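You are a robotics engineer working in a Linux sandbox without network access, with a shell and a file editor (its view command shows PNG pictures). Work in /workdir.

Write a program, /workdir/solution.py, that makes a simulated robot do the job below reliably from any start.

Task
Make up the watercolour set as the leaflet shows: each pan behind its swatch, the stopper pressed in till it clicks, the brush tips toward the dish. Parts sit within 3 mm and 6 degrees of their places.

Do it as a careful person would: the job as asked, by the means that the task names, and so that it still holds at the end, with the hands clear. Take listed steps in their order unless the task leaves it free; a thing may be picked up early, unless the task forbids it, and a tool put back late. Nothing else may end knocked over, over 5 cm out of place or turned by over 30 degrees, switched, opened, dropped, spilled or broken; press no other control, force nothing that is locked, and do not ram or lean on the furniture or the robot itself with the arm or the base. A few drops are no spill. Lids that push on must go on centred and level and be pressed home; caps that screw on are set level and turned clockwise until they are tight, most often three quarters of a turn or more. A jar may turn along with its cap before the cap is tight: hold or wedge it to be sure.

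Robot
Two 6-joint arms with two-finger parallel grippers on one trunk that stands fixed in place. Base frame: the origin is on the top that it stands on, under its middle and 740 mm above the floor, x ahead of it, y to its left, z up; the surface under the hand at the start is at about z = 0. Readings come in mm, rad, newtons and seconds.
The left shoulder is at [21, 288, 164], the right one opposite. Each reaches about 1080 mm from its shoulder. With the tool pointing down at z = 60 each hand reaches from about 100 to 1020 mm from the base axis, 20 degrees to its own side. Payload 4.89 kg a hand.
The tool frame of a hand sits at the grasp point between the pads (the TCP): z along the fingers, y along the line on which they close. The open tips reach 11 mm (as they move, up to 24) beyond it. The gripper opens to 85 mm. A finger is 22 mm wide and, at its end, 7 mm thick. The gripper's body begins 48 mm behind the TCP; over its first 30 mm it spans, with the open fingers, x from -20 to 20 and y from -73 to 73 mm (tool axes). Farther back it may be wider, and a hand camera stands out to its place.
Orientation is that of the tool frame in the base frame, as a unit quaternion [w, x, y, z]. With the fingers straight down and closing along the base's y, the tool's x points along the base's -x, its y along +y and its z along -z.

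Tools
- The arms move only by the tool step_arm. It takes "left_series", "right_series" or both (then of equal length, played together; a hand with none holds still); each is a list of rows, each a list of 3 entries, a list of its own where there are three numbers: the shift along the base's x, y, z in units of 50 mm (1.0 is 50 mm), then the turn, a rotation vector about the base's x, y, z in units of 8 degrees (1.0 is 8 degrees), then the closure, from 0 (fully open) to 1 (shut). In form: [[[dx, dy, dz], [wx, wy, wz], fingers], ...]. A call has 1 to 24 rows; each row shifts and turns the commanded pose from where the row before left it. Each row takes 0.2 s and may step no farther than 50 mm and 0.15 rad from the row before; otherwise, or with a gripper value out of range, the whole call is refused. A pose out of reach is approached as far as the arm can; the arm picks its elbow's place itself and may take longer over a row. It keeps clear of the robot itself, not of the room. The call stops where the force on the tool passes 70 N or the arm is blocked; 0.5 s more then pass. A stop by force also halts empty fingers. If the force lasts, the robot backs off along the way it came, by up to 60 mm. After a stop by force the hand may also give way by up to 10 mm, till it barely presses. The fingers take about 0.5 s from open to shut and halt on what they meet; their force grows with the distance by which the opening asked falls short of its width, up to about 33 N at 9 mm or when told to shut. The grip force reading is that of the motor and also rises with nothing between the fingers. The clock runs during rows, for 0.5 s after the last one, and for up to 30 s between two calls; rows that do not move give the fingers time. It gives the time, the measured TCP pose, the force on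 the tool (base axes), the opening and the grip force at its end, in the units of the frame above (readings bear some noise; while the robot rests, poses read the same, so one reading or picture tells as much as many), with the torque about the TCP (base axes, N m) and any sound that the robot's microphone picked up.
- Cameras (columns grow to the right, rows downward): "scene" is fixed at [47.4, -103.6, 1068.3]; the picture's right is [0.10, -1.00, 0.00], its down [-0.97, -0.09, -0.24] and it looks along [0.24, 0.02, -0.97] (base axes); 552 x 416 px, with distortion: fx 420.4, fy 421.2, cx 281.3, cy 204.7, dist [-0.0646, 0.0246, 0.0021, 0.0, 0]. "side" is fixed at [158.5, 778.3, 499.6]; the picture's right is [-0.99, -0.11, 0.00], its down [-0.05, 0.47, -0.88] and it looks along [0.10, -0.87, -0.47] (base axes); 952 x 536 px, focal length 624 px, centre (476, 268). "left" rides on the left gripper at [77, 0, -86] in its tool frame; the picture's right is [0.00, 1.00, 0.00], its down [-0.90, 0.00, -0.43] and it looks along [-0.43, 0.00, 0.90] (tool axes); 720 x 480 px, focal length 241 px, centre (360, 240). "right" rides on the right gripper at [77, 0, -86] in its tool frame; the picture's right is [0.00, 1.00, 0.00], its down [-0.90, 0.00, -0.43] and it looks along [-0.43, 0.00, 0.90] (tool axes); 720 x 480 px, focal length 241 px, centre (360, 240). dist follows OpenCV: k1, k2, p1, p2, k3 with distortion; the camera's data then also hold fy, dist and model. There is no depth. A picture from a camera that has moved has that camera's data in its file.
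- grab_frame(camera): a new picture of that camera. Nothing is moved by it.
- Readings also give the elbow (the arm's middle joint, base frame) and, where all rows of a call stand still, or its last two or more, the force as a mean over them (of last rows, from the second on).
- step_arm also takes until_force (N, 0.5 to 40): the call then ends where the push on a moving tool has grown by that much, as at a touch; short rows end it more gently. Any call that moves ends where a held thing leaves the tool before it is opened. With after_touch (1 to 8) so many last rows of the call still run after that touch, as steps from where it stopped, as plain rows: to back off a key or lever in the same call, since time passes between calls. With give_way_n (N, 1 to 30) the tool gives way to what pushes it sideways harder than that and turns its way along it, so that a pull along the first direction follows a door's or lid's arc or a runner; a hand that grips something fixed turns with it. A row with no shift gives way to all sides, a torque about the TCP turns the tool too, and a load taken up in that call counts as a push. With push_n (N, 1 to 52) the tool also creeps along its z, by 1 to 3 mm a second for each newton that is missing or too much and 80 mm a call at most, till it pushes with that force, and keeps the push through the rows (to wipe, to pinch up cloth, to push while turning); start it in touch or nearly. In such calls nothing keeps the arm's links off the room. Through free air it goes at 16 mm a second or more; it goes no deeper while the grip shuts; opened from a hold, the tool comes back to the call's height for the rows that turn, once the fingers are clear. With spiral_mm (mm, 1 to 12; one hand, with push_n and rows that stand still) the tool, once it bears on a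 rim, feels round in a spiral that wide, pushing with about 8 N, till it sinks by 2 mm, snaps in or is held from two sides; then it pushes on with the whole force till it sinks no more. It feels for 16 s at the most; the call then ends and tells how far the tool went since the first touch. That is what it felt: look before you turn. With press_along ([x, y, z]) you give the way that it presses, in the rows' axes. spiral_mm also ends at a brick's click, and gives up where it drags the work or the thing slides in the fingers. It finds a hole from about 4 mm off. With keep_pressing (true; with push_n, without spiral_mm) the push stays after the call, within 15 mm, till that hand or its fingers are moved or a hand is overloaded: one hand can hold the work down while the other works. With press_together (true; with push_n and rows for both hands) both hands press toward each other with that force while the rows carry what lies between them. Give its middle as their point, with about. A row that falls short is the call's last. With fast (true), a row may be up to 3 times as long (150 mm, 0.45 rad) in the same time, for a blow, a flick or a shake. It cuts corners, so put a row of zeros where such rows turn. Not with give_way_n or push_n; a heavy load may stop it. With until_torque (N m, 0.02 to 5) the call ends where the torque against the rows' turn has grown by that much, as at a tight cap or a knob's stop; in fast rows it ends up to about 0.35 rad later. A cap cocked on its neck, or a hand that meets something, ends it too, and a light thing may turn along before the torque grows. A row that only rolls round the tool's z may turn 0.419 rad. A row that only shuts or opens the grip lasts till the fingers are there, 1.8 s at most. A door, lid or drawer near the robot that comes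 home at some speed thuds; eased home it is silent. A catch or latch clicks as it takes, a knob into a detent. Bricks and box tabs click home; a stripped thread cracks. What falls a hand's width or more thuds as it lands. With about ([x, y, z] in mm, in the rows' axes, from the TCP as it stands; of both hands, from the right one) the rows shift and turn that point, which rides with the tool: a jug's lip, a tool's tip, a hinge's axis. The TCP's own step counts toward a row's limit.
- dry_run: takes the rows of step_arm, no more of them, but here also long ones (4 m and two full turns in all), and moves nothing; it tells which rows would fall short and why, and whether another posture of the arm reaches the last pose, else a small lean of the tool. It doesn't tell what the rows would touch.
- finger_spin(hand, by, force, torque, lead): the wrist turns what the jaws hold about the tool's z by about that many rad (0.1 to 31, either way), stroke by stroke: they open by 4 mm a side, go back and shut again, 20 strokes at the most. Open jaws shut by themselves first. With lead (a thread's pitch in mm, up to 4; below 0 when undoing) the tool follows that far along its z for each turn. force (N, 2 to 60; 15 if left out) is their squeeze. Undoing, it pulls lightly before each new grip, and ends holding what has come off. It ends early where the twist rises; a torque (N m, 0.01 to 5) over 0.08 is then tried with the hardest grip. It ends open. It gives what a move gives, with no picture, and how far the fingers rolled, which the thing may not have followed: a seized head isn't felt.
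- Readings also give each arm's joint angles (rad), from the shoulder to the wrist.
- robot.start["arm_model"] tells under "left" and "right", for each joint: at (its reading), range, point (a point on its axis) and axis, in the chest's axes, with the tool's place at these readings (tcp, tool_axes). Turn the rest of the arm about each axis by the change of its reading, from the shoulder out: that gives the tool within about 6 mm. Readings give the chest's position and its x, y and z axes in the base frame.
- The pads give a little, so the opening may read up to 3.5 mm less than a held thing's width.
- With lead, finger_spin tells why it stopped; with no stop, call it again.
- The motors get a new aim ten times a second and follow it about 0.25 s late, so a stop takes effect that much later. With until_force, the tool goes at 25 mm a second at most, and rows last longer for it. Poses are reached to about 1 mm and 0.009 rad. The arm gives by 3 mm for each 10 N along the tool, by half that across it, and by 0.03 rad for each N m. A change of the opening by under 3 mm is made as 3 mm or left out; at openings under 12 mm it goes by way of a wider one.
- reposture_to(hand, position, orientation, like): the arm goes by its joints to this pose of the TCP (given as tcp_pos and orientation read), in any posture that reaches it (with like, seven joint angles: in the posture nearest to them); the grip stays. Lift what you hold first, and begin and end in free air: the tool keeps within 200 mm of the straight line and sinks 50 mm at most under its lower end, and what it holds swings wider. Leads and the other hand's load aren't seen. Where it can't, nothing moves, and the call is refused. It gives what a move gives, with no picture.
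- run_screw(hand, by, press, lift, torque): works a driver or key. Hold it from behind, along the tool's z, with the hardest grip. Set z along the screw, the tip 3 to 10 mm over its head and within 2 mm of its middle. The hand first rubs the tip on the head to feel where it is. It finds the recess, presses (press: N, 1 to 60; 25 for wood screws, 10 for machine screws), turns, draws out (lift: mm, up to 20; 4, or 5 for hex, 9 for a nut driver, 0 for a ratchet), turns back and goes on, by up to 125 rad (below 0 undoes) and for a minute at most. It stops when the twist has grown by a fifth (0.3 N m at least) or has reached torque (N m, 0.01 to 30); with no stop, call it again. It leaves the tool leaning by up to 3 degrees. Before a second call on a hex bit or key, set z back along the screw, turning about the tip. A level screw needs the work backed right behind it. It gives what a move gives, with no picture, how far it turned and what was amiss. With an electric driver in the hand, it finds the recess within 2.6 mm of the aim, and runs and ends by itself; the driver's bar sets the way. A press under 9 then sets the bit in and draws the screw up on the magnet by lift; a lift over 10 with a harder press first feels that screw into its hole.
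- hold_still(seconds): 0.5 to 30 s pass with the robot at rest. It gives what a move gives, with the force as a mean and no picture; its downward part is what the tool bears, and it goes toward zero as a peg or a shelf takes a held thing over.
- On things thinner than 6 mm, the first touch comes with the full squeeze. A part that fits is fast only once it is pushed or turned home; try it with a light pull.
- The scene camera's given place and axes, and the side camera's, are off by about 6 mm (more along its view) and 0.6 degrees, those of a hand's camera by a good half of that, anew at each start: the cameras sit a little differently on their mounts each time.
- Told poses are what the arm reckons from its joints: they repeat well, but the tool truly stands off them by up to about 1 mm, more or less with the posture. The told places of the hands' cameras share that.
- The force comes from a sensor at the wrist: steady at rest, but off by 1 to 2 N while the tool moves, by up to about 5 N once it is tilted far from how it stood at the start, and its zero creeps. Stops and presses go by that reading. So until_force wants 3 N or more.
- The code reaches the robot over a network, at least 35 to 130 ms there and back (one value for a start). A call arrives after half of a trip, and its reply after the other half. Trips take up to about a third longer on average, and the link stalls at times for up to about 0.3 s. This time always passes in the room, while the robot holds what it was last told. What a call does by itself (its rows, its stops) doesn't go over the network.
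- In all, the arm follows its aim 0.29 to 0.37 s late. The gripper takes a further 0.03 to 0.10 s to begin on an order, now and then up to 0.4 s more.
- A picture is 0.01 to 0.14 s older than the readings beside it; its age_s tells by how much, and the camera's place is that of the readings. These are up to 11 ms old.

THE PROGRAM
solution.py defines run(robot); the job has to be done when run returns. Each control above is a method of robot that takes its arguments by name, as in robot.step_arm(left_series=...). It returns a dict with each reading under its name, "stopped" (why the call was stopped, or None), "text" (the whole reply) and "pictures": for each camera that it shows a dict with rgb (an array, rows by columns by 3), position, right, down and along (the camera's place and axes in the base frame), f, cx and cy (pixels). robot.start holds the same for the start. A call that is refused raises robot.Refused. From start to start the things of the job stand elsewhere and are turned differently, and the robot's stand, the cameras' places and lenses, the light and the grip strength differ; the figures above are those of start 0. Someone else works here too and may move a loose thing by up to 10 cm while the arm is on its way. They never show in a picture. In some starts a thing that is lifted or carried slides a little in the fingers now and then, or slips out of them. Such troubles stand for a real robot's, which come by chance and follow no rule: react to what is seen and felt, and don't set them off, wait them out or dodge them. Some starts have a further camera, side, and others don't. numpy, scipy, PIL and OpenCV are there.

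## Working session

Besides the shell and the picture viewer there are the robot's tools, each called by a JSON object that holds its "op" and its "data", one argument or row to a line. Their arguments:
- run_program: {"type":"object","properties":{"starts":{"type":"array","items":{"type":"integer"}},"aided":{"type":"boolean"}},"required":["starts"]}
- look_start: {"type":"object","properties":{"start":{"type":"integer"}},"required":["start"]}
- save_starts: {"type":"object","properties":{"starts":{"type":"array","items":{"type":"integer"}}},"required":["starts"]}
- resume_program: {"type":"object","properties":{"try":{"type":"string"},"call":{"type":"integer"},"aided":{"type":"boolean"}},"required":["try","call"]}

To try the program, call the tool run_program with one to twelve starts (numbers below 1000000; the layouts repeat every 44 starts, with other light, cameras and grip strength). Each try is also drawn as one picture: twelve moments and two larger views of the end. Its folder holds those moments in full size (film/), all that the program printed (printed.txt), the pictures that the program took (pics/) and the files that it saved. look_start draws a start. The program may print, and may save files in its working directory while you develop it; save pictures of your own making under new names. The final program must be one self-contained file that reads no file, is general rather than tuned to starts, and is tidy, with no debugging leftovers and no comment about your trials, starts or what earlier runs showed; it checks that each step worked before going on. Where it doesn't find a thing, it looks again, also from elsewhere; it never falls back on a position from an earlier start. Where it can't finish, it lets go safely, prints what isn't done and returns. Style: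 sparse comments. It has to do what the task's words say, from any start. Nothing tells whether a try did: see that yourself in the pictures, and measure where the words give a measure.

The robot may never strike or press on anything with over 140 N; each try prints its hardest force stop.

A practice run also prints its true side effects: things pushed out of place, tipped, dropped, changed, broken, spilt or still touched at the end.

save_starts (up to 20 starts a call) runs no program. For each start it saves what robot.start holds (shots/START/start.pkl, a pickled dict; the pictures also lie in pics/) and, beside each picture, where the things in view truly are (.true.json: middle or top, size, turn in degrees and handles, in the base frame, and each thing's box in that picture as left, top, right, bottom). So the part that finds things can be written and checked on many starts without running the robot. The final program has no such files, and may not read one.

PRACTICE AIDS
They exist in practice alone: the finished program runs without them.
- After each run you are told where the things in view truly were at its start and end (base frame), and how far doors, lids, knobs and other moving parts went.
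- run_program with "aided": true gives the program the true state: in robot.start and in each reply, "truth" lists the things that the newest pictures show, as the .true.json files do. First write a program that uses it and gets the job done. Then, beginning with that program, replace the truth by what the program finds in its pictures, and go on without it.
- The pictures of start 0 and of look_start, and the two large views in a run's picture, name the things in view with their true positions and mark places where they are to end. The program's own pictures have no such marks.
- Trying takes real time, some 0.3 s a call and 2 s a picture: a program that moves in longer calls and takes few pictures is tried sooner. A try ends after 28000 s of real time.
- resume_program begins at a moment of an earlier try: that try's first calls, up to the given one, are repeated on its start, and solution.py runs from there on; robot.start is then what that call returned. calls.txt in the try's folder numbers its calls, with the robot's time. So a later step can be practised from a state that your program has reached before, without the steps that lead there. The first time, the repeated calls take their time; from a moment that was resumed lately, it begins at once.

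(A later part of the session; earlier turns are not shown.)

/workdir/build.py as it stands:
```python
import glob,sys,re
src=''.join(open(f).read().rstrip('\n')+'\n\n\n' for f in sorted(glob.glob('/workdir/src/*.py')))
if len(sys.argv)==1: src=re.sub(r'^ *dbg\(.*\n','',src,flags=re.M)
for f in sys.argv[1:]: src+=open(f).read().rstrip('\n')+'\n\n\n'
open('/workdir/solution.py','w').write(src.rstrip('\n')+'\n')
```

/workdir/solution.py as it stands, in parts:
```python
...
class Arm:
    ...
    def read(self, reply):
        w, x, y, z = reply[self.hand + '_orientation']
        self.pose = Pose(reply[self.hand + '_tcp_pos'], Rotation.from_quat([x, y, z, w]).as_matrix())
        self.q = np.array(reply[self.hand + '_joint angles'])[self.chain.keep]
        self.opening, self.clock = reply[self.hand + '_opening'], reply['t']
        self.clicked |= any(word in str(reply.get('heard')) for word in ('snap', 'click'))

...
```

```bash
cd /workdir && cat src/i_job.py
```

```text
LOOK_FROM, HOVER = 42.0, 16.0
TRIES, MOVES, TIME_ALLOWED = 12, 6, 2700


@dataclass
class Grasp:
    part: Part
    arm: Arm
    park: int
    turn: float
    lean: float
    opening: float
    held: Pose
    goal: Pose = None
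    bias: Pose = None

    @property
    def key(self):
        return self.arm.hand, round(math.degrees(self.turn)), round(math.degrees(self.lean))

    @property
    def width(self):
        return self.part.kind.width(self.turn)

    @property
    def holds(self):
        return abs(self.arm.opening + 0.7 - self.width) < 3.3

    def load(self):
        """Spheres round the held part, with room for it to slide down and for long ends to droop."""
        spheres = self.part.kind.spheres()
        spheres[:, 2] -= 4 + 0.3 * np.maximum(np.abs(spheres[:, 0] - self.held.inv().p[0]) - 40, 0)
        return carry(self.held, spheres)

    def over(self, goal):
        """Where the tool waits before it sets the part down in a pose."""
        tool = goal @ self.held.inv()
        spheres = carry(tool, self.load())
        return tool.shifted(max(HOVER, 3 - (spheres[:, 2] - spheres[:, 3]).min()) * UP)


class Odds:
    """Where a hole may truly be, about the place that the pictures give for it; x is toward the camera's view."""
    OFFSETS = corners(np.linspace(-2, 2, 17), np.linspace(-2, 2, 17), (0,))
    ENTERS = cdist(OFFSETS, OFFSETS, 'chebyshev') < 0.55

    def __init__(self):
        self.odds = (1 + norm(self.OFFSETS / (0.9, 0.5, 1)) ** 2) ** -2

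    def missed(self, at):
        self.odds[np.abs(self.OFFSETS - at)[:, :2].max(1) < 0.6] *= 0.15

    def best(self):
        return self.OFFSETS[(self.ENTERS @ self.odds).argmax()]


def lifted(tool):
    return backed_off(tool, 24).shifted(3 * UP)


class Planner(Body):
    """Chooses the hand and the grip for a part."""

    def grips(self, part, batch, banned):
        """The ways to grip a part where it lies, best first."""
        kind, options = part.kind, []
        for arm in self.arms:
            parks, spaces = self.usable_parks(arm), {}
            for turn, (lean, offset) in itertools.product(kind.turns, batch):
                hold = kind.hold(turn, lean, offset)
                tool = part.pose @ hold
                stops = [(arm.chain.inverse(p), p) for p in (tool, backed_off(tool, LOOK_FROM))]
                if any(q is None for q, _ in stops) or not kind.landings(part.pose, turn, lean):
                    continue
                for (park, others), slack in itertools.product(parks, (13, 7)):
                    opening = kind.width(turn) + slack
                    if (park, opening) not in spaces:
                        spaces[park, opening] = Space(self.room, arm, others, opening, [part])
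                    spare = np.min([spaces[park, opening].spare(q, p, 1) for q, p in stops], 0)
                    grasp = Grasp(part, arm, park, turn, lean, opening, hold.inv())
                    if spare.min() > 0 and grasp.key not in banned:
                        cost = (0.4 * (arm is not self.active) + 0.5 * (park != parks[0][0]) + (park > 0)
                                + 0.15 * (13 - slack) - 0.2 * min(spare[-1], 5) + 0.06 * max(COMFORT - spare)
                                + 3 * abs(lean) + 0.3 * abs(stops[0][0][5]) + norm(tool.p - arm.chain.point[0]) / 500
                                + (kind.period and abs(math.sin(turn - kind.turns[0]))))
                        options.append((cost, grasp, others))
                        break
        return [option[1:] for option in sorted(options, key=lambda o: o[0])]

    def deliveries(self, grasp, others, goals, start):
        """The poses at the goals to which a grip can bring its part, each with the way there from start."""
        room, arm, part, hold = self.room, grasp.arm, grasp.part, grasp.held.inv()
        space = Space(room, arm, others, grasp.width + 6, [part])
        loaded = Space(room, arm, others, grasp.width, [part], grasp.load())
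        roll = arm.chain.inverse(start)
        for goal in goals if roll is not None else ():
            options = []
            for pose in part.kind.landings(goal, grasp.turn, grasp.lean):
                tool = pose @ hold
                q = arm.chain.inverse(tool)
                spare = np.full(1, -1) if q is None else space.spare(q, tool, 0.2)
                if spare.min() > 0 and space.fits(backed_off(tool, LOOK_FROM), 0.2) > 0:
                    off = max(norm(tool(CAMERA_AT)[:2] - room.tray((-25, 20, 0))[:2]), 60)
                    options.append((0.2 * abs(q[5] - roll[5]) + off / 60 + 0.06 * max(COMFORT - spare), pose))
            for _, pose in sorted(options, key=lambda o: o[0])[:2]:
                for legs in itertools.islice(loaded.routes(start, grasp.over(pose)), 1):
                    yield pose, legs + [[pose @ hold]]

    def plan(self, part, goals, banned):
        """A grip that also lets the part be carried to one of the goals and be let go there."""
        for batch in part.kind.styles:
            tried = Counter()
            for grasp, others in self.grips(part, batch, banned):
                arm, tool = grasp.arm, part.pose @ grasp.held.inv()
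                tried[arm, grasp.lean] += 1
                if tried[arm, grasp.lean] > 4:
                    continue
                for grasp.goal, carry_legs in self.deliveries(grasp, others, goals, lifted(tool)):
                    try:
                        self.use(arm, grasp.park)
                    except Trouble:
                        break
                    space = Space(self.room, arm, others, arm.openings_to(grasp.opening))
                    for legs in itertools.islice(space.routes(arm.pose, backed_off(tool, LOOK_FROM), arm.q), 1):
                        if arm.can_follow(legs + [[tool], [lifted(tool)]] + carry_legs):
                            return grasp
        return None


class Job(Planner):
    """Picks each part up and sets it into its place."""
    holding = None

    def look_before_grip(self, part, view):
        """The part's exact pose, provided that it still lies where it was seen."""
        kind, was = part.kind, part.pose
        fit = kind.fit([view], was, part.colour, reaches=(6, 3, 2))
        rivals = [kind.fit([view], pose, part.colour)
                  for pose in kind.spot([view], window_round(was.p, max(kind.size) + 20), was.p[2], 2)]
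        dbg('pre', part.name, fit.support, fit.count, fit.pose.p - was.p)
        if (fit.support < 0.55 or not self.room.has_colour(part, view, fit.pose) or norm(fit.pose.p - was.p) > 5
                or any(r.support > fit.support and 4 < norm(r.pose.p - fit.pose.p) < 18 for r in rivals)):
            raise Trouble(f'the {part.name} is not where it was')
        return fit.pose if kind.period else Pose(fit.pose.p, was.R)

    def take(self, grasp):
        arm, part, hold = grasp.arm, grasp.part, grasp.held.inv()
        self.travel(arm, backed_off(part.pose @ hold, LOOK_FROM), grasp.opening)
        view = self.look(arm)
        part.pose = self.look_before_grip(part, view)
        tool = (part.pose @ hold).shifted(arm.pose.p - view.tool.p - arm.deeper * UP)
        arm.reach(backed_off(tool, 24), step=25)
        if arm.move(tool, step=5, until_force=6) and norm(arm.pose.p - tool.p) > 1.8:
            dbg('met', arm.pose.p - tool.p, arm.force)
            raise Trouble(f'the fingers met something at the {part.name}')
        arm.settle(tool, 0.8, 2)
        arm.move(opening=0, hold=3)
        dbg('grip', arm.opening, arm.force, 'at', arm.pose.p - tool.p)
        # Fingers that stand too high climb onto the part as they shut, and lift the hand.
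        if arm.pose.p[2] > tool.p[2] + 1.3 and not arm.deeper:
            arm.deeper = 1.6
            raise Trouble(f'the fingers rode up on the {part.name}')
        if not grasp.holds:
            raise Trouble(f'the fingers missed the {part.name}')
        view = self.look(arm)
        leeway = ON_TABLE if part.pose.tilt < 0.01 else part.kind.leeway / 4
        fit = part.kind.fit([view], part.pose, part.colour, leeway, axes=part.pose.R)
        if fit.support < 0.4:
            raise Trouble(f'the {part.name} does not sit well in the fingers')
        part.pose = fit.pose
        grasp.held, grasp.bias = view.tool.inv() @ fit.pose, flat(0, 0)
        grasp.bias = self.in_hand(view, grasp).pose.inv() @ fit.pose
        dbg('held', fit.support, grasp.held.p, 'bias', grasp.bias.p, np.degrees(rotvec(grasp.bias.R)))

    @staticmethod
    def in_hand(view, grasp):
        """The held part in a picture. It can slide down between the pads, and swing about the line between them."""
        kind, colour = grasp.part.kind, grasp.part.colour
        start, axes = view.tool @ grasp.held @ grasp.bias.inv(), rz(heading(view.tool))
        best, pivot = None, start(kind.grip)
        for sway, swing, slide in [(kind.sway, 0, 0), *itertools.product((0.03,), (0, 0.15, -0.15), (0, 4, 8, 12))]:
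            turn, leeway = rot(swing * axes[:, 1]), (0.03, 0.3, 4, 0.003, sway, 0.01 if kind.period else 1e-4)
            guess = Pose(pivot + turn @ (start.p - pivot) - slide * UP, turn @ start.R)
            fit = kind.fit([view], guess, colour, leeway, (5, 3, 2), axes)
            if best is None or fit.support > best.support + 0.06:
                best = fit
            if best.support > 0.8:
                break
        best.pose = best.pose @ grasp.bias
        return best

    @staticmethod
    def check_held(grasp):
        if not grasp.holds:
            raise Trouble(f'the {grasp.part.name} slipped out of the fingers')

    def lift(self, grasp):
        tool, self.holding = grasp.arm.aim, grasp
        grasp.arm.reach(tool.shifted(3 * UP), lifted(tool), step=12)
        self.check_held(grasp)

    def carry_over(self, grasp):
        self.travel(grasp.arm, grasp.over(grasp.goal), step=36, but=[grasp.part], load=grasp.load())
        self.check_held(grasp)

    def put(self, grasp, place):
        """Sets the held part into its place, given in the tray's frame."""
        arm, part, kind, odds = grasp.arm, grasp.part, grasp.part.kind, Odds()
        for attempt in range(12):
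            view = self.look(arm)
            fit = self.in_hand(view, grasp)
            if fit.support < 0.45:
                raise Trouble(f'the {part.name} has turned in the fingers')
            goal = self.see_tray(view, self.room.tray(place.p), [fit.pose(kind.hull())]) @ place
            goal = goal @ flat(0, 0, 0, 0 if kind.period else (goal.inv() @ fit.pose).yaw)
            dbg('  hand', fit.support, 'slid', (grasp.held.inv() @ view.tool.inv() @ fit.pose).p, np.degrees(rotvec((grasp.held.inv() @ view.tool.inv() @ fit.pose).R)), 'rel', (goal.inv() @ fit.pose).p, np.degrees(rotvec((goal.inv() @ fit.pose).R)))
            axes = rz(heading(arm.pose))
            if attempt:
                odds.missed((fit.pose.p - goal.p) @ axes)
            seat = goal.shifted(axes @ odds.best()) @ fit.pose.inv() @ arm.pose
            above = seat.shifted((kind.entry + 2) * UP)
            if attempt:
                arm.reach(arm.aim.at_height(above.p[2]))
            arm.settle(above, 0.35)
            arm.move(arm.aim.shifted(-(kind.entry + 4.5) * UP), step=2, until_force=7)
            dbg('  down', attempt, 'aim', odds.best()[:2], 'end', (arm.pose.p - seat.p) @ axes, arm.force @ axes, arm.moment @ axes)
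            self.check_held(grasp)
            if arm.pose.p[2] - seat.p[2] < kind.entry - 3.2:
                part.pose = self.room.tray @ place
                return
        raise Trouble(f'the {part.name} does not go into its place')

    def let_go(self, grasp):
        arm, self.holding = grasp.arm, None
        arm.move(opening=grasp.width + 6, hold=3)
        arm.reach(backed_off(arm.aim, 14), backed_off(arm.aim, LOOK_FROM), step=14, hold=1)

    def set_down(self, grasp):
        """Lowers the held part until it stands on what is below it."""
        arm = grasp.arm
        height = (arm.pose @ grasp.held)(grasp.part.kind.hull())[:, 2].min()
        arm.move(arm.aim.shifted(-(height + 3) * UP), step=4, until_force=7)
        self.check_held(grasp)
        grasp.part.come_to_rest(arm.pose @ grasp.held)
        self.let_go(grasp)

    def put_aside(self, grasp):
        arm = grasp.arm
        arm.move(arm.pose.shifted(12 * UP), step=6)
        spots = self.room.free_spots(grasp.part, 6)
        for grasp.goal, _ in self.deliveries(grasp, self.other(arm).body(), spots, arm.pose):
            with suppress(Trouble):
                self.carry_over(grasp)
                break
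            self.check_held(grasp)
        self.set_down(grasp)

    def free_hand(self):
        """After a trouble: sets down what is still held, and draws the open hand back."""
        arm, grasp = self.active, self.holding
        if grasp is not None:
            with suppress(Trouble):
                self.check_held(grasp)
                self.put_aside(grasp)
            if self.holding is not None:
                grasp.part.pose, self.holding = flat(*arm.pose.p[:2]), None
        with suppress(Trouble):
            if arm.asked == 0:
                arm.move(opening=min(FULL_OPENING, arm.opening + 8), hold=3)
            if arm.pose.p[2] < 70:
                arm.move(backed_off(arm.pose, 30), step=15)

    def press_home(self, part):
        """Presses on the stopper's top with shut fingers until it clicks."""
        arm, top = self.active, part.pose((part.kind.size[2] + tip_reach(0)) * UP)
        space = Space(self.room, arm, self.other(arm).body(), 0)
        tools = [Pose(top, pointing_down(heading(arm.pose) + turn)) for turn in (0, 1, -1, 2, -2, 3)]
        tool = next((t for t in tools if space.fits(t.shifted(3 * UP), 0) > 0), None)
        if tool is None:
            raise Trouble('the stopper cannot be pressed from here')
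        self.travel(arm, tool.shifted(16 * UP), 0)
        arm.move(hold=2)
        for force in (24, 38):
            arm.settle(tool.shifted(6 * UP), 0.6, 2)
            arm.move(tool.shifted(-18 * UP), step=1.5, until_force=force)
            dbg('press', arm.pose.p - tool.p, arm.force, arm.clicked)
            if arm.clicked:
                break
        arm.reach(tool.shifted(8 * UP), tool.shifted(30 * UP), step=12)
        arm.move(opening=50, hold=3)
        if not any(a.clicked for a in self.arms):
            raise Trouble('the stopper did not click')

    def seen_in_place(self, part, view, tray, least=0.5):
        guess = (tray @ part.place).shifted((part.kind is STOPPER and not part.placed) * 1.4 * UP)
        fit = part.kind.fit([view], guess, part.colour)
        dbg('seated', part.name, fit.support, fit.count, (guess.inv() @ fit.pose).p, np.degrees((guess.inv() @ fit.pose).yaw))
        return (fit.support > least and fit.count > 15 and part.sits_right(fit.pose, tray)
                and self.room.has_colour(part, view, fit.pose))

    def fetch(self, part, banned):
        """Brings a part to its place, or first to a spot on the table, to be righted or gripped anew."""
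        grasp = None if part.fallen else self.plan(part, [self.room.tray @ part.place], banned)
        direct = grasp is not None
        grasp = grasp or self.plan(part, self.room.free_spots(part, 3), banned)
        if grasp is None:
            banned.clear()
            raise Trouble(f'there is no way to grip the {part.name}')
        dbg('plan', part.name, grasp.key, grasp.park, grasp.opening, grasp.arm.clock, direct)
        place = self.room.tray.inv() @ grasp.goal
        banned.add(grasp.key)
        self.take(grasp)
        self.lift(grasp)
        banned.clear()
        self.carry_over(grasp)
        if not direct:
            self.set_down(grasp)
            part.doubted = not part.fallen
            return
        self.put(grasp, place)
        self.let_go(grasp)
        view = self.look(grasp.arm)
        tray = self.see_tray(view, part.pose.p, [part.solid()])
        grasp.arm.correct_mount(tray(place.p)[2] - place.p[2])
        if not self.seen_in_place(part, view, tray):
            raise Trouble(f'the {part.name} does not sit in its place')
        part.pose = self.room.tray @ part.place

    @property
    def late(self):
        return max(arm.clock for arm in self.arms) > TIME_ALLOWED

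    def attend(self, part):
        """Keeps at one part until it is in its place or the tries are spent."""
        room, banned, fetched = self.room, set(), 0
        for _ in range(TRIES):
            try:
                if room.tray_doubted:
                    self.locate_tray()
                if part.doubted:
                    was = part.pose
                    self.search(part)
                    if was is not None and norm(part.pose.p - was.p) > 8:
                        banned.clear()
                if not part.sits_right(part.pose, room.tray):
                    if fetched == MOVES:
                        return
                    self.fetch(part, banned)
                    fetched += 1
                if part.sits_right(part.pose, room.tray):
                    if part.kind is STOPPER:
                        self.press_home(part)
                    part.placed = True
                    return
            except Trouble as trouble:
                print(f'{part.name}: {trouble}')
                self.free_hand()
                part.doubted = True
                if isinstance(trouble, Lost) or self.late:
                    return

    def inspect(self):
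        """Looks the tray over. A part that another one rests on is vouched for by that one."""
        room, views, seen = self.room, [], set()
        for _ in range(3):
            for view in self.look_at(room.tray((0, 0, TRAY_TOP)), 210, views):
                views.append(view)
                tray = self.see_tray(view, room.tray.p)
                for part in reversed(room.parts):
                    if part.placed and part not in seen and self.seen_in_place(part, view, tray, 0.35):
                        seen |= {part, *room.supports(part)}
            if all(part in seen for part in room.parts if part.placed):
                return
        for part in room.parts:
            if part.placed and part not in seen:
                print(f'The {part.name} is not seen in its place')
                part.placed, part.doubted = False, True

    def make_up(self):
        room = self.room
        for arm in self.arms:
            arm.rise_over_leaflet()
        self.survey()
        for _ in range(3):
            for part in room.parts:
                if not part.placed and all(p.placed for p in room.supports(part)) and not self.late:
                    self.attend(part)
            try:
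                if room.tray_doubted:
                    self.locate_tray()
                self.inspect()
            except Trouble as trouble:
                print(f'Looking the set over: {trouble}')
                continue
            if all(part.placed for part in room.parts):
                return

    def withdraw(self):
        self.free_hand()
        for arm in (self.active, self.other(self.active)):
            with suppress(Trouble):
                self.park(arm)


def run(robot):
    job = Job(robot)
    try:
        job.make_up()
    except Exception as trouble:
        print(f'Stopped: {trouble}')
    with suppress(Knocked):
        job.withdraw()
    missing = [part.name for part in job.room.parts if not part.placed]
    print(f'Not done: {", ".join(missing)}.' if missing else 'The set is made up.')
```

```bash
cd /workdir && python build.py && cp solution.py solution_final_a.py && wc solution.py && grep -n "dbg\|open(\|pickle\|truth\|time\.sleep" solution.py; awk 'length>120{print FILENAME": "FNR": "length}' solution.py; python - <<'E'
import ast,re,collections
s=open('/workdir/solution.py').read()
t=ast.parse(s)
words=collections.Counter(re.findall(r'[A-Za-z_][A-Za-z_0-9]*',s))
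names=set()
for n in ast.walk(t):
    if isinstance(n,(ast.FunctionDef,ast.ClassDef)): names.add(n.name)
    if isinstance(n,ast.Name) and isinstance(n.ctx,ast.Store): names.add(n.id)
    if isinstance(n,ast.Attribute) and isinstance(n.ctx,ast.Store): names.add(n.attr)
    if isinstance(n,ast.alias): names.add((n.asname or n.name).split('.')[0])
print('once:',[n for n in names if words[n]==1])
# unused locals / args
for f in ast.walk(t):
    if isinstance(f,ast.FunctionDef):
        st={n.id for n in ast.walk(f) if isinstance(n,ast.Name) and isinstance(n.ctx,ast.Store)}|{a.arg for a in f.args.args}
        ld={n.id for n in ast.walk(f) if isinstance(n,ast.Name) and isinstance(n.ctx,ast.Load)}
        u=st-ld-{'_','self'}
        if u: print(f.name,u)
E
grep -n "#" solution.py; python -c "import solution"
```

```text
 1908 11307 89541 solution.py
once: ['__post_init__', '__matmul__', '__call__']
landings {'lean', 'turn'}
edges {'colour'}
edges {'view', 'pose'}
edges {'view', 'pose', 'colour'}
edges {'view', 'pose', 'colour'}
edges {'view', 'pose', 'colour'}
edges {'colour'}
edges {'colour'}
23:# The tray: x runs from the yellow swatch toward the pot, y from the brushes toward the back row.
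891:# Room to keep where it can be had: toward the two walls, the mast, the other arm, the shoulder, the leaflet, things.
893:# What a route keeps, best first: room to spare, room while crossing past the leaflet and over things, and room to the
894:# joints' limits. No plan counts on the last, so that an arm that ends up a little off its plan still gets away.
896:# Room that is left to other people's things: the middle's x, how far it is to the left of the tray, and the size.
1247:# Camera places for the left hand, as x, y, z, yaw and lean in degrees; the right hand's are mirrored.
1659:        # Fingers that stand too high climb onto the part as they shut, and lift the hand.
```

{"op": "run_program", "data": {
  "starts": [20020,20021,20022,20023,20024,20025,20026,20027,20028,20029,20030,20031]
}}

```text
start 20020: the program ran to its end; ended at 621 s after 502 calls; force stops 0; side effects: none; picture: runs/034_start20020/film.png
truly, at the start (base frame, mm): yellow paint pan middle [303.0, 108.0, 8.0], turned -90.0 degrees; orange paint pan middle [125.0, 102.0, 8.0], turned -122.0 degrees; red paint pan middle [378.0, 218.0, 8.0], turned -89.0 degrees; pink paint pan middle [309.0, 329.0, 8.0], turned -88.0 degrees; purple paint pan middle [343.0, 125.0, 8.0], turned -180.0 degrees; blue paint pan middle [358.0, 334.0, 8.0], turned -121.0 degrees; teal paint pan middle [243.0, 168.0, 8.0], turned -89.0 degrees; green paint pan middle [371.0, 169.0, 8.0], turned -94.0 degrees; beige paint pan middle [177.0, 176.0, 8.0], turned -57.0 degrees; brown paint pan middle [246.0, 262.0, 8.0], turned -127.0 degrees; grey paint pan middle [110.0, 35.0, 8.0], turned -86.0 degrees; black paint pan middle [226.0, 114.0, 8.0], turned -68.0 degrees; mixing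 dish middle [237.0, -353.0, 9.0], turned -178.0 degrees; water pot middle [250.0, -462.0, 21.0], turned 8.0 degrees; brush rest middle [260.0, -231.0, 12.0], turned -28.0 degrees; small cane brush middle [393.0, -302.0, 24.0], turned -90.0 degrees
truly, at the end (base frame, mm): yellow paint pan middle [368.0, 59.0, 20.0], turned -90.0 degrees; orange paint pan middle [368.0, 32.0, 20.0], turned 90.0 degrees; red paint pan middle [368.0, 5.0, 20.0], turned 90.0 degrees; pink paint pan middle [369.0, -22.0, 20.0], turned -89.0 degrees; purple paint pan middle [369.0, -49.0, 20.0], turned 90.0 degrees; blue paint pan middle [369.0, -76.0, 20.0], turned 90.0 degrees; teal paint pan middle [316.0, 59.0, 20.0], turned 90.0 degrees; green paint pan middle [317.0, 32.0, 20.0], turned 91.0 degrees; beige paint pan middle [317.0, 5.0, 20.0], turned 89.0 degrees; brown paint pan middle [317.0, -23.0, 20.0], turned -90.0 degrees; grey paint pan middle [317.0, -49.0, 20.0], turned -89.0 degrees; black paint pan middle [317.0, -76.0, 20.0], turned -89.0 degrees; mixing dish middle [265.0, -137.0, 21.0], turned 150.0 degrees; water pot middle [354.0, -136.0, 33.0], turned 38.0 degrees; brush rest middle [251.0, 38.0, 24.0], turned 90.0 degrees; small cane brush middle [237.0, -15.0, 36.0], turned -89.0 degrees
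The set is made up.

start 20021: the program ran to its end; ended at 699 s after 584 calls; force stops 0; side effects: none; picture: runs/034_start20021/film.png
truly, at the start (base frame, mm): yellow paint pan middle [130.0, 183.0, 8.0], turned -52.0 degrees; orange paint pan middle [128.0, 234.0, 8.0], turned -81.0 degrees; red paint pan middle [316.0, 284.0, 8.0], turned -91.0 degrees; pink paint pan middle [247.0, 380.0, 8.0], turned -85.0 degrees; purple paint pan middle [367.0, 184.0, 8.0], turned -5.0 degrees; blue paint pan middle [197.0, 387.0, 8.0], turned -101.0 degrees; teal paint pan middle [262.0, 280.0, 8.0], turned -63.0 degrees; green paint pan middle [308.0, 183.0, 8.0], turned -118.0 degrees; beige paint pan middle [177.0, 281.0, 8.0], turned -101.0 degrees; brown paint pan middle [256.0, 337.0, 8.0], turned -88.0 degrees; grey paint pan middle [210.0, 169.0, 8.0], turned -114.0 degrees; black paint pan middle [222.0, 231.0, 8.0], turned -131.0 degrees; mixing dish middle [91.0, -235.0, 9.0], turned -93.0 degrees; water pot middle [34.0, -155.0, 21.0], turned 70.0 degrees; brush rest middle [118.0, 65.0, 12.0], turned -164.0 degrees; small cane brush middle [343.0, -252.0, 24.0], turned -90.0 degrees
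truly, at the end (base frame, mm): yellow paint pan middle [319.0, 108.0, 20.0], turned 90.0 degrees; orange paint pan middle [319.0, 81.0, 20.0], turned 90.0 degrees; red paint pan middle [319.0, 55.0, 20.0], turned -90.0 degrees; pink paint pan middle [319.0, 28.0, 20.0], turned -90.0 degrees; purple paint pan middle [319.0, 0.0, 20.0], turned -90.0 degrees; blue paint pan middle [319.0, -27.0, 20.0], turned -90.0 degrees; teal paint pan middle [267.0, 108.0, 20.0], turned 90.0 degrees; green paint pan middle [267.0, 81.0, 20.0], turned -90.0 degrees; beige paint pan middle [267.0, 54.0, 20.0], turned -90.0 degrees; brown paint pan middle [267.0, 28.0, 20.0], turned -90.0 degrees; grey paint pan middle [267.0, 0.0, 20.0], turned -90.0 degrees; black paint pan middle [267.0, -27.0, 20.0], turned 90.0 degrees; mixing dish middle [214.0, -88.0, 22.0], turned -125.0 degrees; water pot middle [303.0, -87.0, 33.0], turned 69.0 degrees; brush rest middle [202.0, 26.0, 24.0], turned -90.0 degrees; small cane brush middle [218.0, 35.0, 36.0], turned -90.0 degrees
The set is made up.

start 20022: the program ran to its end; ended at 595 s after 509 calls; force stops 0; side effects: none; picture: runs/034_start20022/film.png
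truly, at the start (base frame, mm): yellow paint pan middle [367.0, 169.0, 8.0], turned 144.0 degrees; orange paint pan middle [225.0, 261.0, 8.0], turned -84.0 degrees; red paint pan middle [454.0, 290.0, 8.0], turned -61.0 degrees; pink paint pan middle [359.0, 359.0, 8.0], turned 35.0 degrees; purple paint pan middle [447.0, 183.0, 8.0], turned -80.0 degrees; blue paint pan middle [275.0, 330.0, 8.0], turned -134.0 degrees; teal paint pan middle [388.0, 285.0, 8.0], turned -86.0 degrees; green paint pan middle [433.0, 236.0, 8.0], turned -97.0 degrees; beige paint pan middle [210.0, 166.0, 8.0], turned -129.0 degrees; brown paint pan middle [516.0, 353.0, 8.0], turned -112.0 degrees; grey paint pan middle [294.0, 210.0, 8.0], turned -64.0 degrees; black paint pan middle [324.0, 264.0, 8.0], turned -154.0 degrees; mixing dish middle [205.0, -269.0, 9.0], turned -87.0 degrees; water pot middle [187.0, -21.0, 21.0], turned -104.0 degrees; brush rest middle [160.0, -102.0, 12.0], turned -80.0 degrees; small cane brush middle [443.0, -252.0, 24.0], turned -90.0 degrees
truly, at the end (base frame, mm): yellow paint pan middle [419.0, 108.0, 20.0], turned -90.0 degrees; orange paint pan middle [419.0, 81.0, 20.0], turned 90.0 degrees; red paint pan middle [419.0, 54.0, 20.0], turned 90.0 degrees; pink paint pan middle [419.0, 27.0, 20.0], turned -90.0 degrees; purple paint pan middle [419.0, 0.0, 20.0], turned -91.0 degrees; blue paint pan middle [419.0, -27.0, 20.0], turned -91.0 degrees; teal paint pan middle [367.0, 108.0, 20.0], turned 90.0 degrees; green paint pan middle [367.0, 81.0, 20.0], turned 90.0 degrees; beige paint pan middle [367.0, 54.0, 20.0], turned -90.0 degrees; brown paint pan middle [367.0, 27.0, 20.0], turned -90.0 degrees; grey paint pan middle [367.0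, 0.0, 20.0], turned -91.0 degrees; black paint pan middle [367.0, -27.0, 20.0], turned 90.0 degrees; mixing dish middle [314.0, -87.0, 21.0], turned 92.0 degrees; water pot middle [403.0, -87.0, 33.0], turned -104.0 degrees; brush rest middle [302.0, 26.0, 24.0], turned 90.0 degrees; small cane brush middle [318.0, 35.0, 36.0], turned -90.0 degrees
green pan: the green pan is not where it was
The set is made up.

start 20023: the program ran to its end; ended at 644 s after 528 calls; force stops 0; side effects: none; picture: runs/034_start20023/film.png
truly, at the start (base frame, mm): yellow paint pan middle [486.0, 102.0, 8.0], turned -130.0 degrees; orange paint pan middle [292.0, 230.0, 8.0], turned -77.0 degrees; red paint pan middle [359.0, 184.0, 8.0], turned -129.0 degrees; pink paint pan middle [242.0, 229.0, 8.0], turned -98.0 degrees; purple paint pan middle [461.0, 170.0, 8.0], turned -113.0 degrees; blue paint pan middle [274.0, 341.0, 8.0], turned -105.0 degrees; teal paint pan middle [359.0, 300.0, 8.0], turned 22.0 degrees; green paint pan middle [415.0, 268.0, 8.0], turned -73.0 degrees; beige paint pan middle [172.0, 181.0, 8.0], turned -72.0 degrees; brown paint pan middle [471.0, 309.0, 8.0], turned -68.0 degrees; grey paint pan middle [232.0, 87.0, 8.0], turned -92.0 degrees; black paint pan middle [283.0, 155.0, 8.0], turned -88.0 degrees; mixing dish middle [217.0, -323.0, 9.0], turned -107.0 degrees; water pot middle [219.0, -217.0, 21.0], turned 131.0 degrees; brush rest middle [350.0, -367.0, 12.0], turned 90.0 degrees; small cane brush middle [443.0, -252.0, 24.0], turned -90.0 degrees
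truly, at the end (base frame, mm): yellow paint pan middle [419.0, 109.0, 20.0], turned -90.0 degrees; orange paint pan middle [419.0, 81.0, 20.0], turned 90.0 degrees; red paint pan middle [419.0, 54.0, 20.0], turned -90.0 degrees; pink paint pan middle [419.0, 27.0, 20.0], turned -90.0 degrees; purple paint pan middle [419.0, 0.0, 20.0], turned 90.0 degrees; blue paint pan middle [419.0, -26.0, 20.0], turned 90.0 degrees; teal paint pan middle [367.0, 108.0, 20.0], turned 90.0 degrees; green paint pan middle [367.0, 81.0, 20.0], turned 90.0 degrees; beige paint pan middle [367.0, 54.0, 20.0], turned 90.0 degrees; brown paint pan middle [366.0, 27.0, 20.0], turned -90.0 degrees; grey paint pan middle [367.0, 0.0, 20.0], turned -90.0 degrees; black paint pan middle [367.0, -27.0, 20.0], turned -90.0 degrees; mixing dish middle [315.0, -87.0, 21.0], turned -79.0 degrees; water pot middle [403.0, -87.0, 33.0], turned 38.0 degrees; brush rest middle [302.0, 88.0, 24.0], turned -90.0 degrees; small cane brush middle [317.0, 34.0, 36.0], turned -90.0 degrees
The set is made up.

start 20024: the program ran to its end; ended at 761 s after 567 calls; force stops 0; side effects: none; picture: runs/034_start20024/film.png
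truly, at the start (base frame, mm): yellow paint pan middle [352.0, 158.0, 8.0], turned -101.0 degrees; orange paint pan middle [185.0, 212.0, 8.0], turned -107.0 degrees; red paint pan middle [454.0, 285.0, 8.0], turned -108.0 degrees; pink paint pan middle [302.0, 238.0, 8.0], turned -112.0 degrees; purple paint pan middle [430.0, 190.0, 8.0], turned -91.0 degrees; blue paint pan middle [327.0, 371.0, 8.0], turned -59.0 degrees; teal paint pan middle [384.0, 289.0, 8.0], turned -90.0 degrees; green paint pan middle [487.0, 237.0, 8.0], turned -109.0 degrees; beige paint pan middle [233.0, 310.0, 8.0], turned -120.0 degrees; brown paint pan middle [393.0, 382.0, 8.0], turned -61.0 degrees; grey paint pan middle [274.0, 193.0, 8.0], turned -78.0 degrees; black paint pan middle [367.0, 219.0, 8.0], turned -104.0 degrees; mixing dish middle [210.0, -251.0, 9.0], turned -54.0 degrees; brush rest middle [487.0, -128.0, 12.0], turned 25.0 degrees; small cane brush middle [443.0, -252.0, 24.0], turned -90.0 degrees; brush rest middle [337.0, -393.0, 12.0], turned 81.0 degrees
truly, at the end (base frame, mm): yellow paint pan middle [419.0, 108.0, 20.0], turned -90.0 degrees; orange paint pan middle [419.0, 81.0, 20.0], turned 90.0 degrees; red paint pan middle [419.0, 54.0, 20.0], turned -90.0 degrees; pink paint pan middle [419.0, 27.0, 20.0], turned -90.0 degrees; purple paint pan middle [419.0, 0.0, 20.0], turned -90.0 degrees; blue paint pan middle [419.0, -27.0, 20.0], turned -89.0 degrees; teal paint pan middle [367.0, 108.0, 20.0], turned 90.0 degrees; green paint pan middle [367.0, 81.0, 20.0], turned -89.0 degrees; beige paint pan middle [367.0, 54.0, 20.0], turned -91.0 degrees; brown paint pan middle [367.0, 27.0, 20.0], turned -91.0 degrees; grey paint pan middle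 [367.0, 0.0, 20.0], turned -90.0 degrees; black paint pan middle [367.0, -27.0, 20.0], turned 90.0 degrees; mixing dish middle [315.0, -88.0, 21.0], turned 154.0 degrees; water pot middle [404.0, -88.0, 33.0], turned 160.0 degrees; brush rest middle [302.0, 26.0, 24.0], turned -90.0 degrees; small cane brush middle [318.0, 34.0, 36.0], turned -90.0 degrees
The set is made up.

start 20025: the program ran to its end; ended at 681 s after 535 calls; force stops 0; side effects: none; picture: runs/034_start20025/film.png
truly, at the start (base frame, mm): yellow paint pan middle [294.0, 214.0, 8.0], turned -80.0 degrees; orange paint pan middle [108.0, 161.0, 8.0], turned -77.0 degrees; red paint pan middle [429.0, 299.0, 8.0], turned -93.0 degrees; pink paint pan middle [320.0, 381.0, 8.0], turned -7.0 degrees; purple paint pan middle [250.0, 278.0, 8.0], turned -57.0 degrees; blue paint pan middle [124.0, 325.0, 8.0], turned -82.0 degrees; teal paint pan middle [313.0, 333.0, 8.0], turned -69.0 degrees; green paint pan middle [418.0, 217.0, 8.0], turned -103.0 degrees; beige paint pan middle [215.0, 358.0, 8.0], turned -73.0 degrees; brown paint pan middle [445.0, 400.0, 8.0], turned -101.0 degrees; grey paint pan middle [347.0, 218.0, 8.0], turned -133.0 degrees; black paint pan middle [199.0, 289.0, 8.0], turned -94.0 degrees; mixing dish middle [176.0, -235.0, 9.0], turned 140.0 degrees; water pot middle [257.0, -366.0, 21.0], turned 145.0 degrees; brush rest middle [323.0, -156.0, 12.0], turned -73.0 degrees; small cane brush middle [393.0, -202.0, 24.0], turned -90.0 degrees
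truly, at the end (base frame, mm): yellow paint pan middle [369.0, 159.0, 20.0], turned 90.0 degrees; orange paint pan middle [369.0, 132.0, 20.0], turned 90.0 degrees; red paint pan middle [369.0, 104.0, 20.0], turned -90.0 degrees; pink paint pan middle [369.0, 77.0, 20.0], turned -90.0 degrees; purple paint pan middle [369.0, 51.0, 20.0], turned -90.0 degrees; blue paint pan middle [369.0, 24.0, 20.0], turned 91.0 degrees; teal paint pan middle [317.0, 158.0, 20.0], turned 90.0 degrees; green paint pan middle [317.0, 131.0, 20.0], turned -90.0 degrees; beige paint pan middle [317.0, 105.0, 20.0], turned -90.0 degrees; brown paint pan middle [317.0, 77.0, 20.0], turned -90.0 degrees; grey paint pan middle [317.0, 50.0, 20.0], turned 91.0 degrees; black paint pan middle [318.0, 23.0, 20.0], turned -90.0 degrees; mixing dish middle [266.0, -37.0, 21.0], turned 171.0 degrees; water pot middle [354.0, -37.0, 33.0], turned 144.0 degrees; brush rest middle [252.0, 76.0, 24.0], turned 90.0 degrees; small cane brush middle [268.0, 86.0, 36.0], turned -90.0 degrees
blue pan: the fingers met something at the blue pan
The set is made up.

start 20026: the program ran to its end; ended at 744 s after 620 calls; force stops 0; side effects: none; picture: runs/034_start20026/film.png
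truly, at the start (base frame, mm): yellow paint pan middle [352.0, 222.0, 8.0], turned -95.0 degrees; orange paint pan middle [286.0, 286.0, 8.0], turned -142.0 degrees; red paint pan middle [476.0, 326.0, 8.0], turned -99.0 degrees; pink paint pan middle [330.0, 434.0, 8.0], turned -58.0 degrees; purple paint pan middle [464.0, 229.0, 8.0], turned 108.0 degrees; blue paint pan middle [176.0, 395.0, 8.0], turned -73.0 degrees; teal paint pan middle [409.0, 332.0, 8.0], turned -83.0 degrees; green paint pan middle [351.0, 331.0, 8.0], turned -109.0 degrees; beige paint pan middle [189.0, 343.0, 8.0], turned -60.0 degrees; brown paint pan middle [444.0, 395.0, 8.0], turned -64.0 degrees; grey paint pan middle [218.0, 169.0, 8.0], turned -66.0 degrees; black paint pan middle [303.0, 213.0, 8.0], turned -99.0 degrees; mixing dish middle [348.0, -146.0, 9.0], turned -59.0 degrees; water pot middle [196.0, 49.0, 21.0], turned 75.0 degrees; brush rest middle [112.0, -236.0, 12.0], turned 111.0 degrees; small cane brush middle [443.0, -202.0, 24.0], turned -90.0 degrees
truly, at the end (base frame, mm): yellow paint pan middle [419.0, 158.0, 20.0], turned -90.0 degrees; orange paint pan middle [419.0, 131.0, 20.0], turned -90.0 degrees; red paint pan middle [419.0, 104.0, 20.0], turned -90.0 degrees; pink paint pan middle [418.0, 77.0, 20.0], turned -90.0 degrees; purple paint pan middle [419.0, 50.0, 20.0], turned 90.0 degrees; blue paint pan middle [419.0, 23.0, 20.0], turned 90.0 degrees; teal paint pan middle [367.0, 158.0, 20.0], turned -90.0 degrees; green paint pan middle [367.0, 131.0, 20.0], turned -90.0 degrees; beige paint pan middle [367.0, 104.0, 20.0], turned -90.0 degrees; brown paint pan middle [366.0, 77.0, 20.0], turned -90.0 degrees; grey paint pan middle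 [367.0, 50.0, 20.0], turned -90.0 degrees; black paint pan middle [366.0, 23.0, 20.0], turned -90.0 degrees; mixing dish middle [315.0, -38.0, 21.0], turned 150.0 degrees; water pot middle [402.0, -38.0, 33.0], turned 78.0 degrees; brush rest middle [302.0, 76.0, 24.0], turned 90.0 degrees; small cane brush middle [318.0, 85.0, 36.0], turned -90.0 degrees
blue pan: the fingers met something at the blue pan
The set is made up.

start 20027: the program ran to its end; ended at 599 s after 523 calls; force stops 0; side effects: none; picture: runs/034_start20027/film.png
truly, at the start (base frame, mm): yellow paint pan middle [339.0, 185.0, 8.0], turned -86.0 degrees; orange paint pan middle [208.0, 96.0, 8.0], turned -117.0 degrees; red paint pan middle [491.0, 280.0, 8.0], turned 66.0 degrees; pink paint pan middle [467.0, 225.0, 8.0], turned -81.0 degrees; purple paint pan middle [499.0, 166.0, 8.0], turned -65.0 degrees; blue paint pan middle [234.0, 245.0, 8.0], turned -67.0 degrees; teal paint pan middle [379.0, 283.0, 8.0], turned -114.0 degrees; green paint pan middle [403.0, 216.0, 8.0], turned 46.0 degrees; beige paint pan middle [296.0, 253.0, 8.0], turned -98.0 degrees; brown paint pan middle [318.0, 323.0, 8.0], turned -35.0 degrees; grey paint pan middle [267.0, 166.0, 8.0], turned -132.0 degrees; black paint pan middle [353.0, 231.0, 8.0], turned -97.0 degrees; mixing dish middle [175.0, -215.0, 9.0], turned 121.0 degrees; water pot middle [367.0, -215.0, 21.0], turned 155.0 degrees; brush rest middle [475.0, -54.0, 12.0], turned -2.0 degrees; small cane brush middle [443.0, -252.0, 24.0], turned -90.0 degrees
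truly, at the end (base frame, mm): yellow paint pan middle [418.0, 108.0, 20.0], turned 91.0 degrees; orange paint pan middle [418.0, 81.0, 20.0], turned 90.0 degrees; red paint pan middle [418.0, 54.0, 20.0], turned 90.0 degrees; pink paint pan middle [418.0, 27.0, 20.0], turned -89.0 degrees; purple paint pan middle [419.0, 0.0, 20.0], turned -90.0 degrees; blue paint pan middle [419.0, -27.0, 20.0], turned -90.0 degrees; teal paint pan middle [366.0, 108.0, 20.0], turned -90.0 degrees; green paint pan middle [367.0, 81.0, 20.0], turned 91.0 degrees; beige paint pan middle [367.0, 54.0, 20.0], turned 90.0 degrees; brown paint pan middle [366.0, 27.0, 20.0], turned -90.0 degrees; grey paint pan middle [366.0, 0.0, 20.0], turned 90.0 degrees; black paint pan middle [367.0, -27.0, 20.0], turned -90.0 degrees; mixing dish middle [315.0, -88.0, 21.0], turned -30.0 degrees; water pot middle [403.0, -87.0, 33.0], turned 95.0 degrees; brush rest middle [301.0, 88.0, 24.0], turned 90.0 degrees; small cane brush middle [317.0, 34.0, 36.0], turned -90.0 degrees
The set is made up.

start 20028: the program ran to its end; ended at 686 s after 545 calls; force stops 0; side effects: none; picture: runs/034_start20028/film.png
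truly, at the start (base frame, mm): yellow paint pan middle [169.0, 144.0, 8.0], turned -112.0 degrees; orange paint pan middle [110.0, 210.0, 8.0], turned -115.0 degrees; red paint pan middle [440.0, 234.0, 8.0], turned 116.0 degrees; pink paint pan middle [287.0, 401.0, 8.0], turned 96.0 degrees; purple paint pan middle [304.0, 240.0, 8.0], turned -101.0 degrees; blue paint pan middle [161.0, 344.0, 8.0], turned -156.0 degrees; teal paint pan middle [240.0, 284.0, 8.0], turned -106.0 degrees; green paint pan middle [353.0, 268.0, 8.0], turned -87.0 degrees; beige paint pan middle [124.0, 269.0, 8.0], turned -103.0 degrees; brown paint pan middle [402.0, 400.0, 8.0], turned -82.0 degrees; grey paint pan middle [111.0, 157.0, 8.0], turned -125.0 degrees; black paint pan middle [417.0, 299.0, 8.0], turned -125.0 degrees; mixing dish middle [240.0, -290.0, 9.0], turned -59.0 degrees; water pot middle [306.0, -368.0, 21.0], turned 95.0 degrees; brush rest middle [92.0, -27.0, 12.0], turned -63.0 degrees; small cane brush middle [393.0, -202.0, 24.0], turned -90.0 degrees
truly, at the end (base frame, mm): yellow paint pan middle [369.0, 158.0, 20.0], turned -90.0 degrees; orange paint pan middle [369.0, 131.0, 20.0], turned 90.0 degrees; red paint pan middle [369.0, 104.0, 20.0], turned -90.0 degrees; pink paint pan middle [369.0, 77.0, 20.0], turned 90.0 degrees; purple paint pan middle [369.0, 50.0, 20.0], turned 90.0 degrees; blue paint pan middle [369.0, 23.0, 20.0], turned -90.0 degrees; teal paint pan middle [317.0, 158.0, 20.0], turned -90.0 degrees; green paint pan middle [317.0, 130.0, 20.0], turned 90.0 degrees; beige paint pan middle [317.0, 104.0, 20.0], turned -90.0 degrees; brown paint pan middle [317.0, 77.0, 20.0], turned -90.0 degrees; grey paint pan middle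 [317.0, 49.0, 20.0], turned -90.0 degrees; black paint pan middle [317.0, 23.0, 20.0], turned 90.0 degrees; mixing dish middle [265.0, -37.0, 22.0], turned -120.0 degrees; water pot middle [353.0, -38.0, 33.0], turned 94.0 degrees; brush rest middle [252.0, 138.0, 24.0], turned 90.0 degrees; small cane brush middle [268.0, 85.0, 36.0], turned -90.0 degrees
The set is made up.

start 20029: the program ran to its end; ended at 625 s after 518 calls; force stops 0; side effects: none; picture: runs/034_start20029/film.png
truly, at the start (base frame, mm): yellow paint pan middle [350.0, 137.0, 8.0], turned -97.0 degrees; orange paint pan middle [202.0, 164.0, 8.0], turned -88.0 degrees; red paint pan middle [418.0, 234.0, 8.0], turned -75.0 degrees; pink paint pan middle [348.0, 324.0, 8.0], turned -85.0 degrees; purple paint pan middle [433.0, 121.0, 8.0], turned 76.0 degrees; blue paint pan middle [230.0, 245.0, 8.0], turned -79.0 degrees; teal paint pan middle [347.0, 270.0, 8.0], turned -115.0 degrees; green paint pan middle [449.0, 172.0, 8.0], turned -128.0 degrees; beige paint pan middle [294.0, 254.0, 8.0], turned -86.0 degrees; brown paint pan middle [470.0, 305.0, 8.0], turned -90.0 degrees; grey paint pan middle [153.0, 59.0, 8.0], turned -94.0 degrees; black paint pan middle [299.0, 213.0, 8.0], turned -76.0 degrees; mixing dish middle [243.0, -327.0, 9.0], turned 175.0 degrees; water pot middle [189.0, -403.0, 21.0], turned 40.0 degrees; brush rest middle [196.0, -183.0, 12.0], turned 17.0 degrees; small cane brush middle [443.0, -302.0, 24.0], turned -90.0 degrees
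truly, at the end (base frame, mm): yellow paint pan middle [419.0, 58.0, 20.0], turned -90.0 degrees; orange paint pan middle [419.0, 31.0, 20.0], turned 90.0 degrees; red paint pan middle [419.0, 4.0, 20.0], turned 90.0 degrees; pink paint pan middle [419.0, -23.0, 20.0], turned -90.0 degrees; purple paint pan middle [419.0, -50.0, 20.0], turned 90.0 degrees; blue paint pan middle [419.0, -77.0, 20.0], turned -90.0 degrees; teal paint pan middle [367.0, 58.0, 20.0], turned -90.0 degrees; green paint pan middle [367.0, 31.0, 20.0], turned -90.0 degrees; beige paint pan middle [367.0, 5.0, 20.0], turned 90.0 degrees; brown paint pan middle [367.0, -23.0, 20.0], turned -90.0 degrees; grey paint pan middle [367.0, -50.0, 20.0], turned -90.0 degrees; black paint pan middle [367.0, -77.0, 20.0], turned -90.0 degrees; mixing dish middle [316.0, -138.0, 21.0], turned 146.0 degrees; water pot middle [403.0, -137.0, 33.0], turned 98.0 degrees; brush rest middle [302.0, -24.0, 24.0], turned 90.0 degrees; small cane brush middle [317.0, -14.0, 36.0], turned -90.0 degrees
The set is made up.

start 20030: the program ran to its end; ended at 673 s after 524 calls; force stops 0; side effects: none; picture: runs/034_start20030/film.png
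truly, at the start (base frame, mm): yellow paint pan middle [329.0, 175.0, 8.0], turned -122.0 degrees; orange paint pan middle [221.0, 229.0, 8.0], turned 68.0 degrees; red paint pan middle [519.0, 216.0, 8.0], turned -79.0 degrees; pink paint pan middle [354.0, 356.0, 8.0], turned -61.0 degrees; purple paint pan middle [491.0, 62.0, 8.0], turned -116.0 degrees; blue paint pan middle [215.0, 328.0, 8.0], turned -95.0 degrees; teal paint pan middle [394.0, 161.0, 8.0], turned -65.0 degrees; green paint pan middle [489.0, 169.0, 8.0], turned -61.0 degrees; beige paint pan middle [193.0, 275.0, 8.0], turned -63.0 degrees; brown paint pan middle [506.0, 301.0, 8.0], turned -120.0 degrees; grey paint pan middle [279.0, 162.0, 8.0], turned 163.0 degrees; black paint pan middle [311.0, 258.0, 8.0], turned -108.0 degrees; mixing dish middle [148.0, -291.0, 9.0], turned -95.0 degrees; water pot middle [177.0, 4.0, 21.0], turned -37.0 degrees; brush rest middle [211.0, -226.0, 12.0], turned 162.0 degrees; small cane brush middle [443.0, -252.0, 24.0], turned -90.0 degrees
truly, at the end (base frame, mm): yellow paint pan middle [419.0, 109.0, 20.0], turned -90.0 degrees; orange paint pan middle [419.0, 82.0, 20.0], turned 90.0 degrees; red paint pan middle [419.0, 55.0, 20.0], turned 90.0 degrees; pink paint pan middle [419.0, 28.0, 20.0], turned -90.0 degrees; purple paint pan middle [420.0, 0.0, 20.0], turned 90.0 degrees; blue paint pan middle [419.0, -26.0, 20.0], turned 90.0 degrees; teal paint pan middle [367.0, 108.0, 20.0], turned 90.0 degrees; green paint pan middle [367.0, 81.0, 20.0], turned 90.0 degrees; beige paint pan middle [367.0, 54.0, 20.0], turned -90.0 degrees; brown paint pan middle [367.0, 27.0, 20.0], turned -90.0 degrees; grey paint pan middle [367.0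, 1.0, 20.0], turned 91.0 degrees; black paint pan middle [367.0, -26.0, 20.0], turned 90.0 degrees; mixing dish middle [315.0, -87.0, 21.0], turned -94.0 degrees; water pot middle [404.0, -87.0, 33.0], turned -36.0 degrees; brush rest middle [302.0, 88.0, 24.0], turned -89.0 degrees; small cane brush middle [318.0, 35.0, 36.0], turned -89.0 degrees
brown pan: the brown pan is not where it was
The set is made up.

start 20031: the program ran to its end; ended at 726 s after 561 calls; force stops 0; side effects: none; picture: runs/034_start20031/film.png
truly, at the start (base frame, mm): yellow paint pan middle [186.0, 168.0, 8.0], turned -89.0 degrees; orange paint pan middle [128.0, 182.0, 8.0], turned -94.0 degrees; red paint pan middle [404.0, 290.0, 8.0], turned -99.0 degrees; pink paint pan middle [289.0, 330.0, 8.0], turned 172.0 degrees; purple paint pan middle [339.0, 161.0, 8.0], turned -71.0 degrees; blue paint pan middle [239.0, 328.0, 8.0], turned -88.0 degrees; teal paint pan middle [229.0, 246.0, 8.0], turned -88.0 degrees; green paint pan middle [378.0, 212.0, 8.0], turned 31.0 degrees; beige paint pan middle [136.0, 237.0, 8.0], turned -84.0 degrees; brown paint pan middle [356.0, 340.0, 8.0], turned -95.0 degrees; grey paint pan middle [161.0, 91.0, 8.0], turned -107.0 degrees; black paint pan middle [246.0, 177.0, 8.0], turned -67.0 degrees; mixing dish middle [151.0, -285.0, 9.0], turned -101.0 degrees; water pot middle [87.0, 31.0, 21.0], turned 87.0 degrees; brush rest middle [178.0, -398.0, 12.0], turned -8.0 degrees; small cane brush middle [393.0, -252.0, 24.0], turned -90.0 degrees
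truly, at the end (base frame, mm): yellow paint pan middle [369.0, 107.0, 20.0], turned 91.0 degrees; orange paint pan middle [369.0, 80.0, 20.0], turned 90.0 degrees; red paint pan middle [369.0, 54.0, 20.0], turned -90.0 degrees; pink paint pan middle [369.0, 26.0, 20.0], turned 90.0 degrees; purple paint pan middle [369.0, 0.0, 20.0], turned -90.0 degrees; blue paint pan middle [369.0, -27.0, 20.0], turned 91.0 degrees; teal paint pan middle [317.0, 108.0, 20.0], turned -90.0 degrees; green paint pan middle [317.0, 81.0, 20.0], turned 89.0 degrees; beige paint pan middle [317.0, 53.0, 20.0], turned -90.0 degrees; brown paint pan middle [317.0, 26.0, 20.0], turned -90.0 degrees; grey paint pan middle [317.0, -1.0, 20.0], turned -90.0 degrees; black paint pan middle [317.0, -28.0, 20.0], turned -90.0 degrees; mixing dish middle [265.0, -88.0, 21.0], turned -132.0 degrees; water pot middle [353.0, -88.0, 33.0], turned 151.0 degrees; brush rest middle [252.0, 87.0, 24.0], turned -90.0 degrees; small cane brush middle [267.0, 34.0, 36.0], turned -90.0 degrees
pink pan: the fingers missed the pink pan
The set is made up.
```

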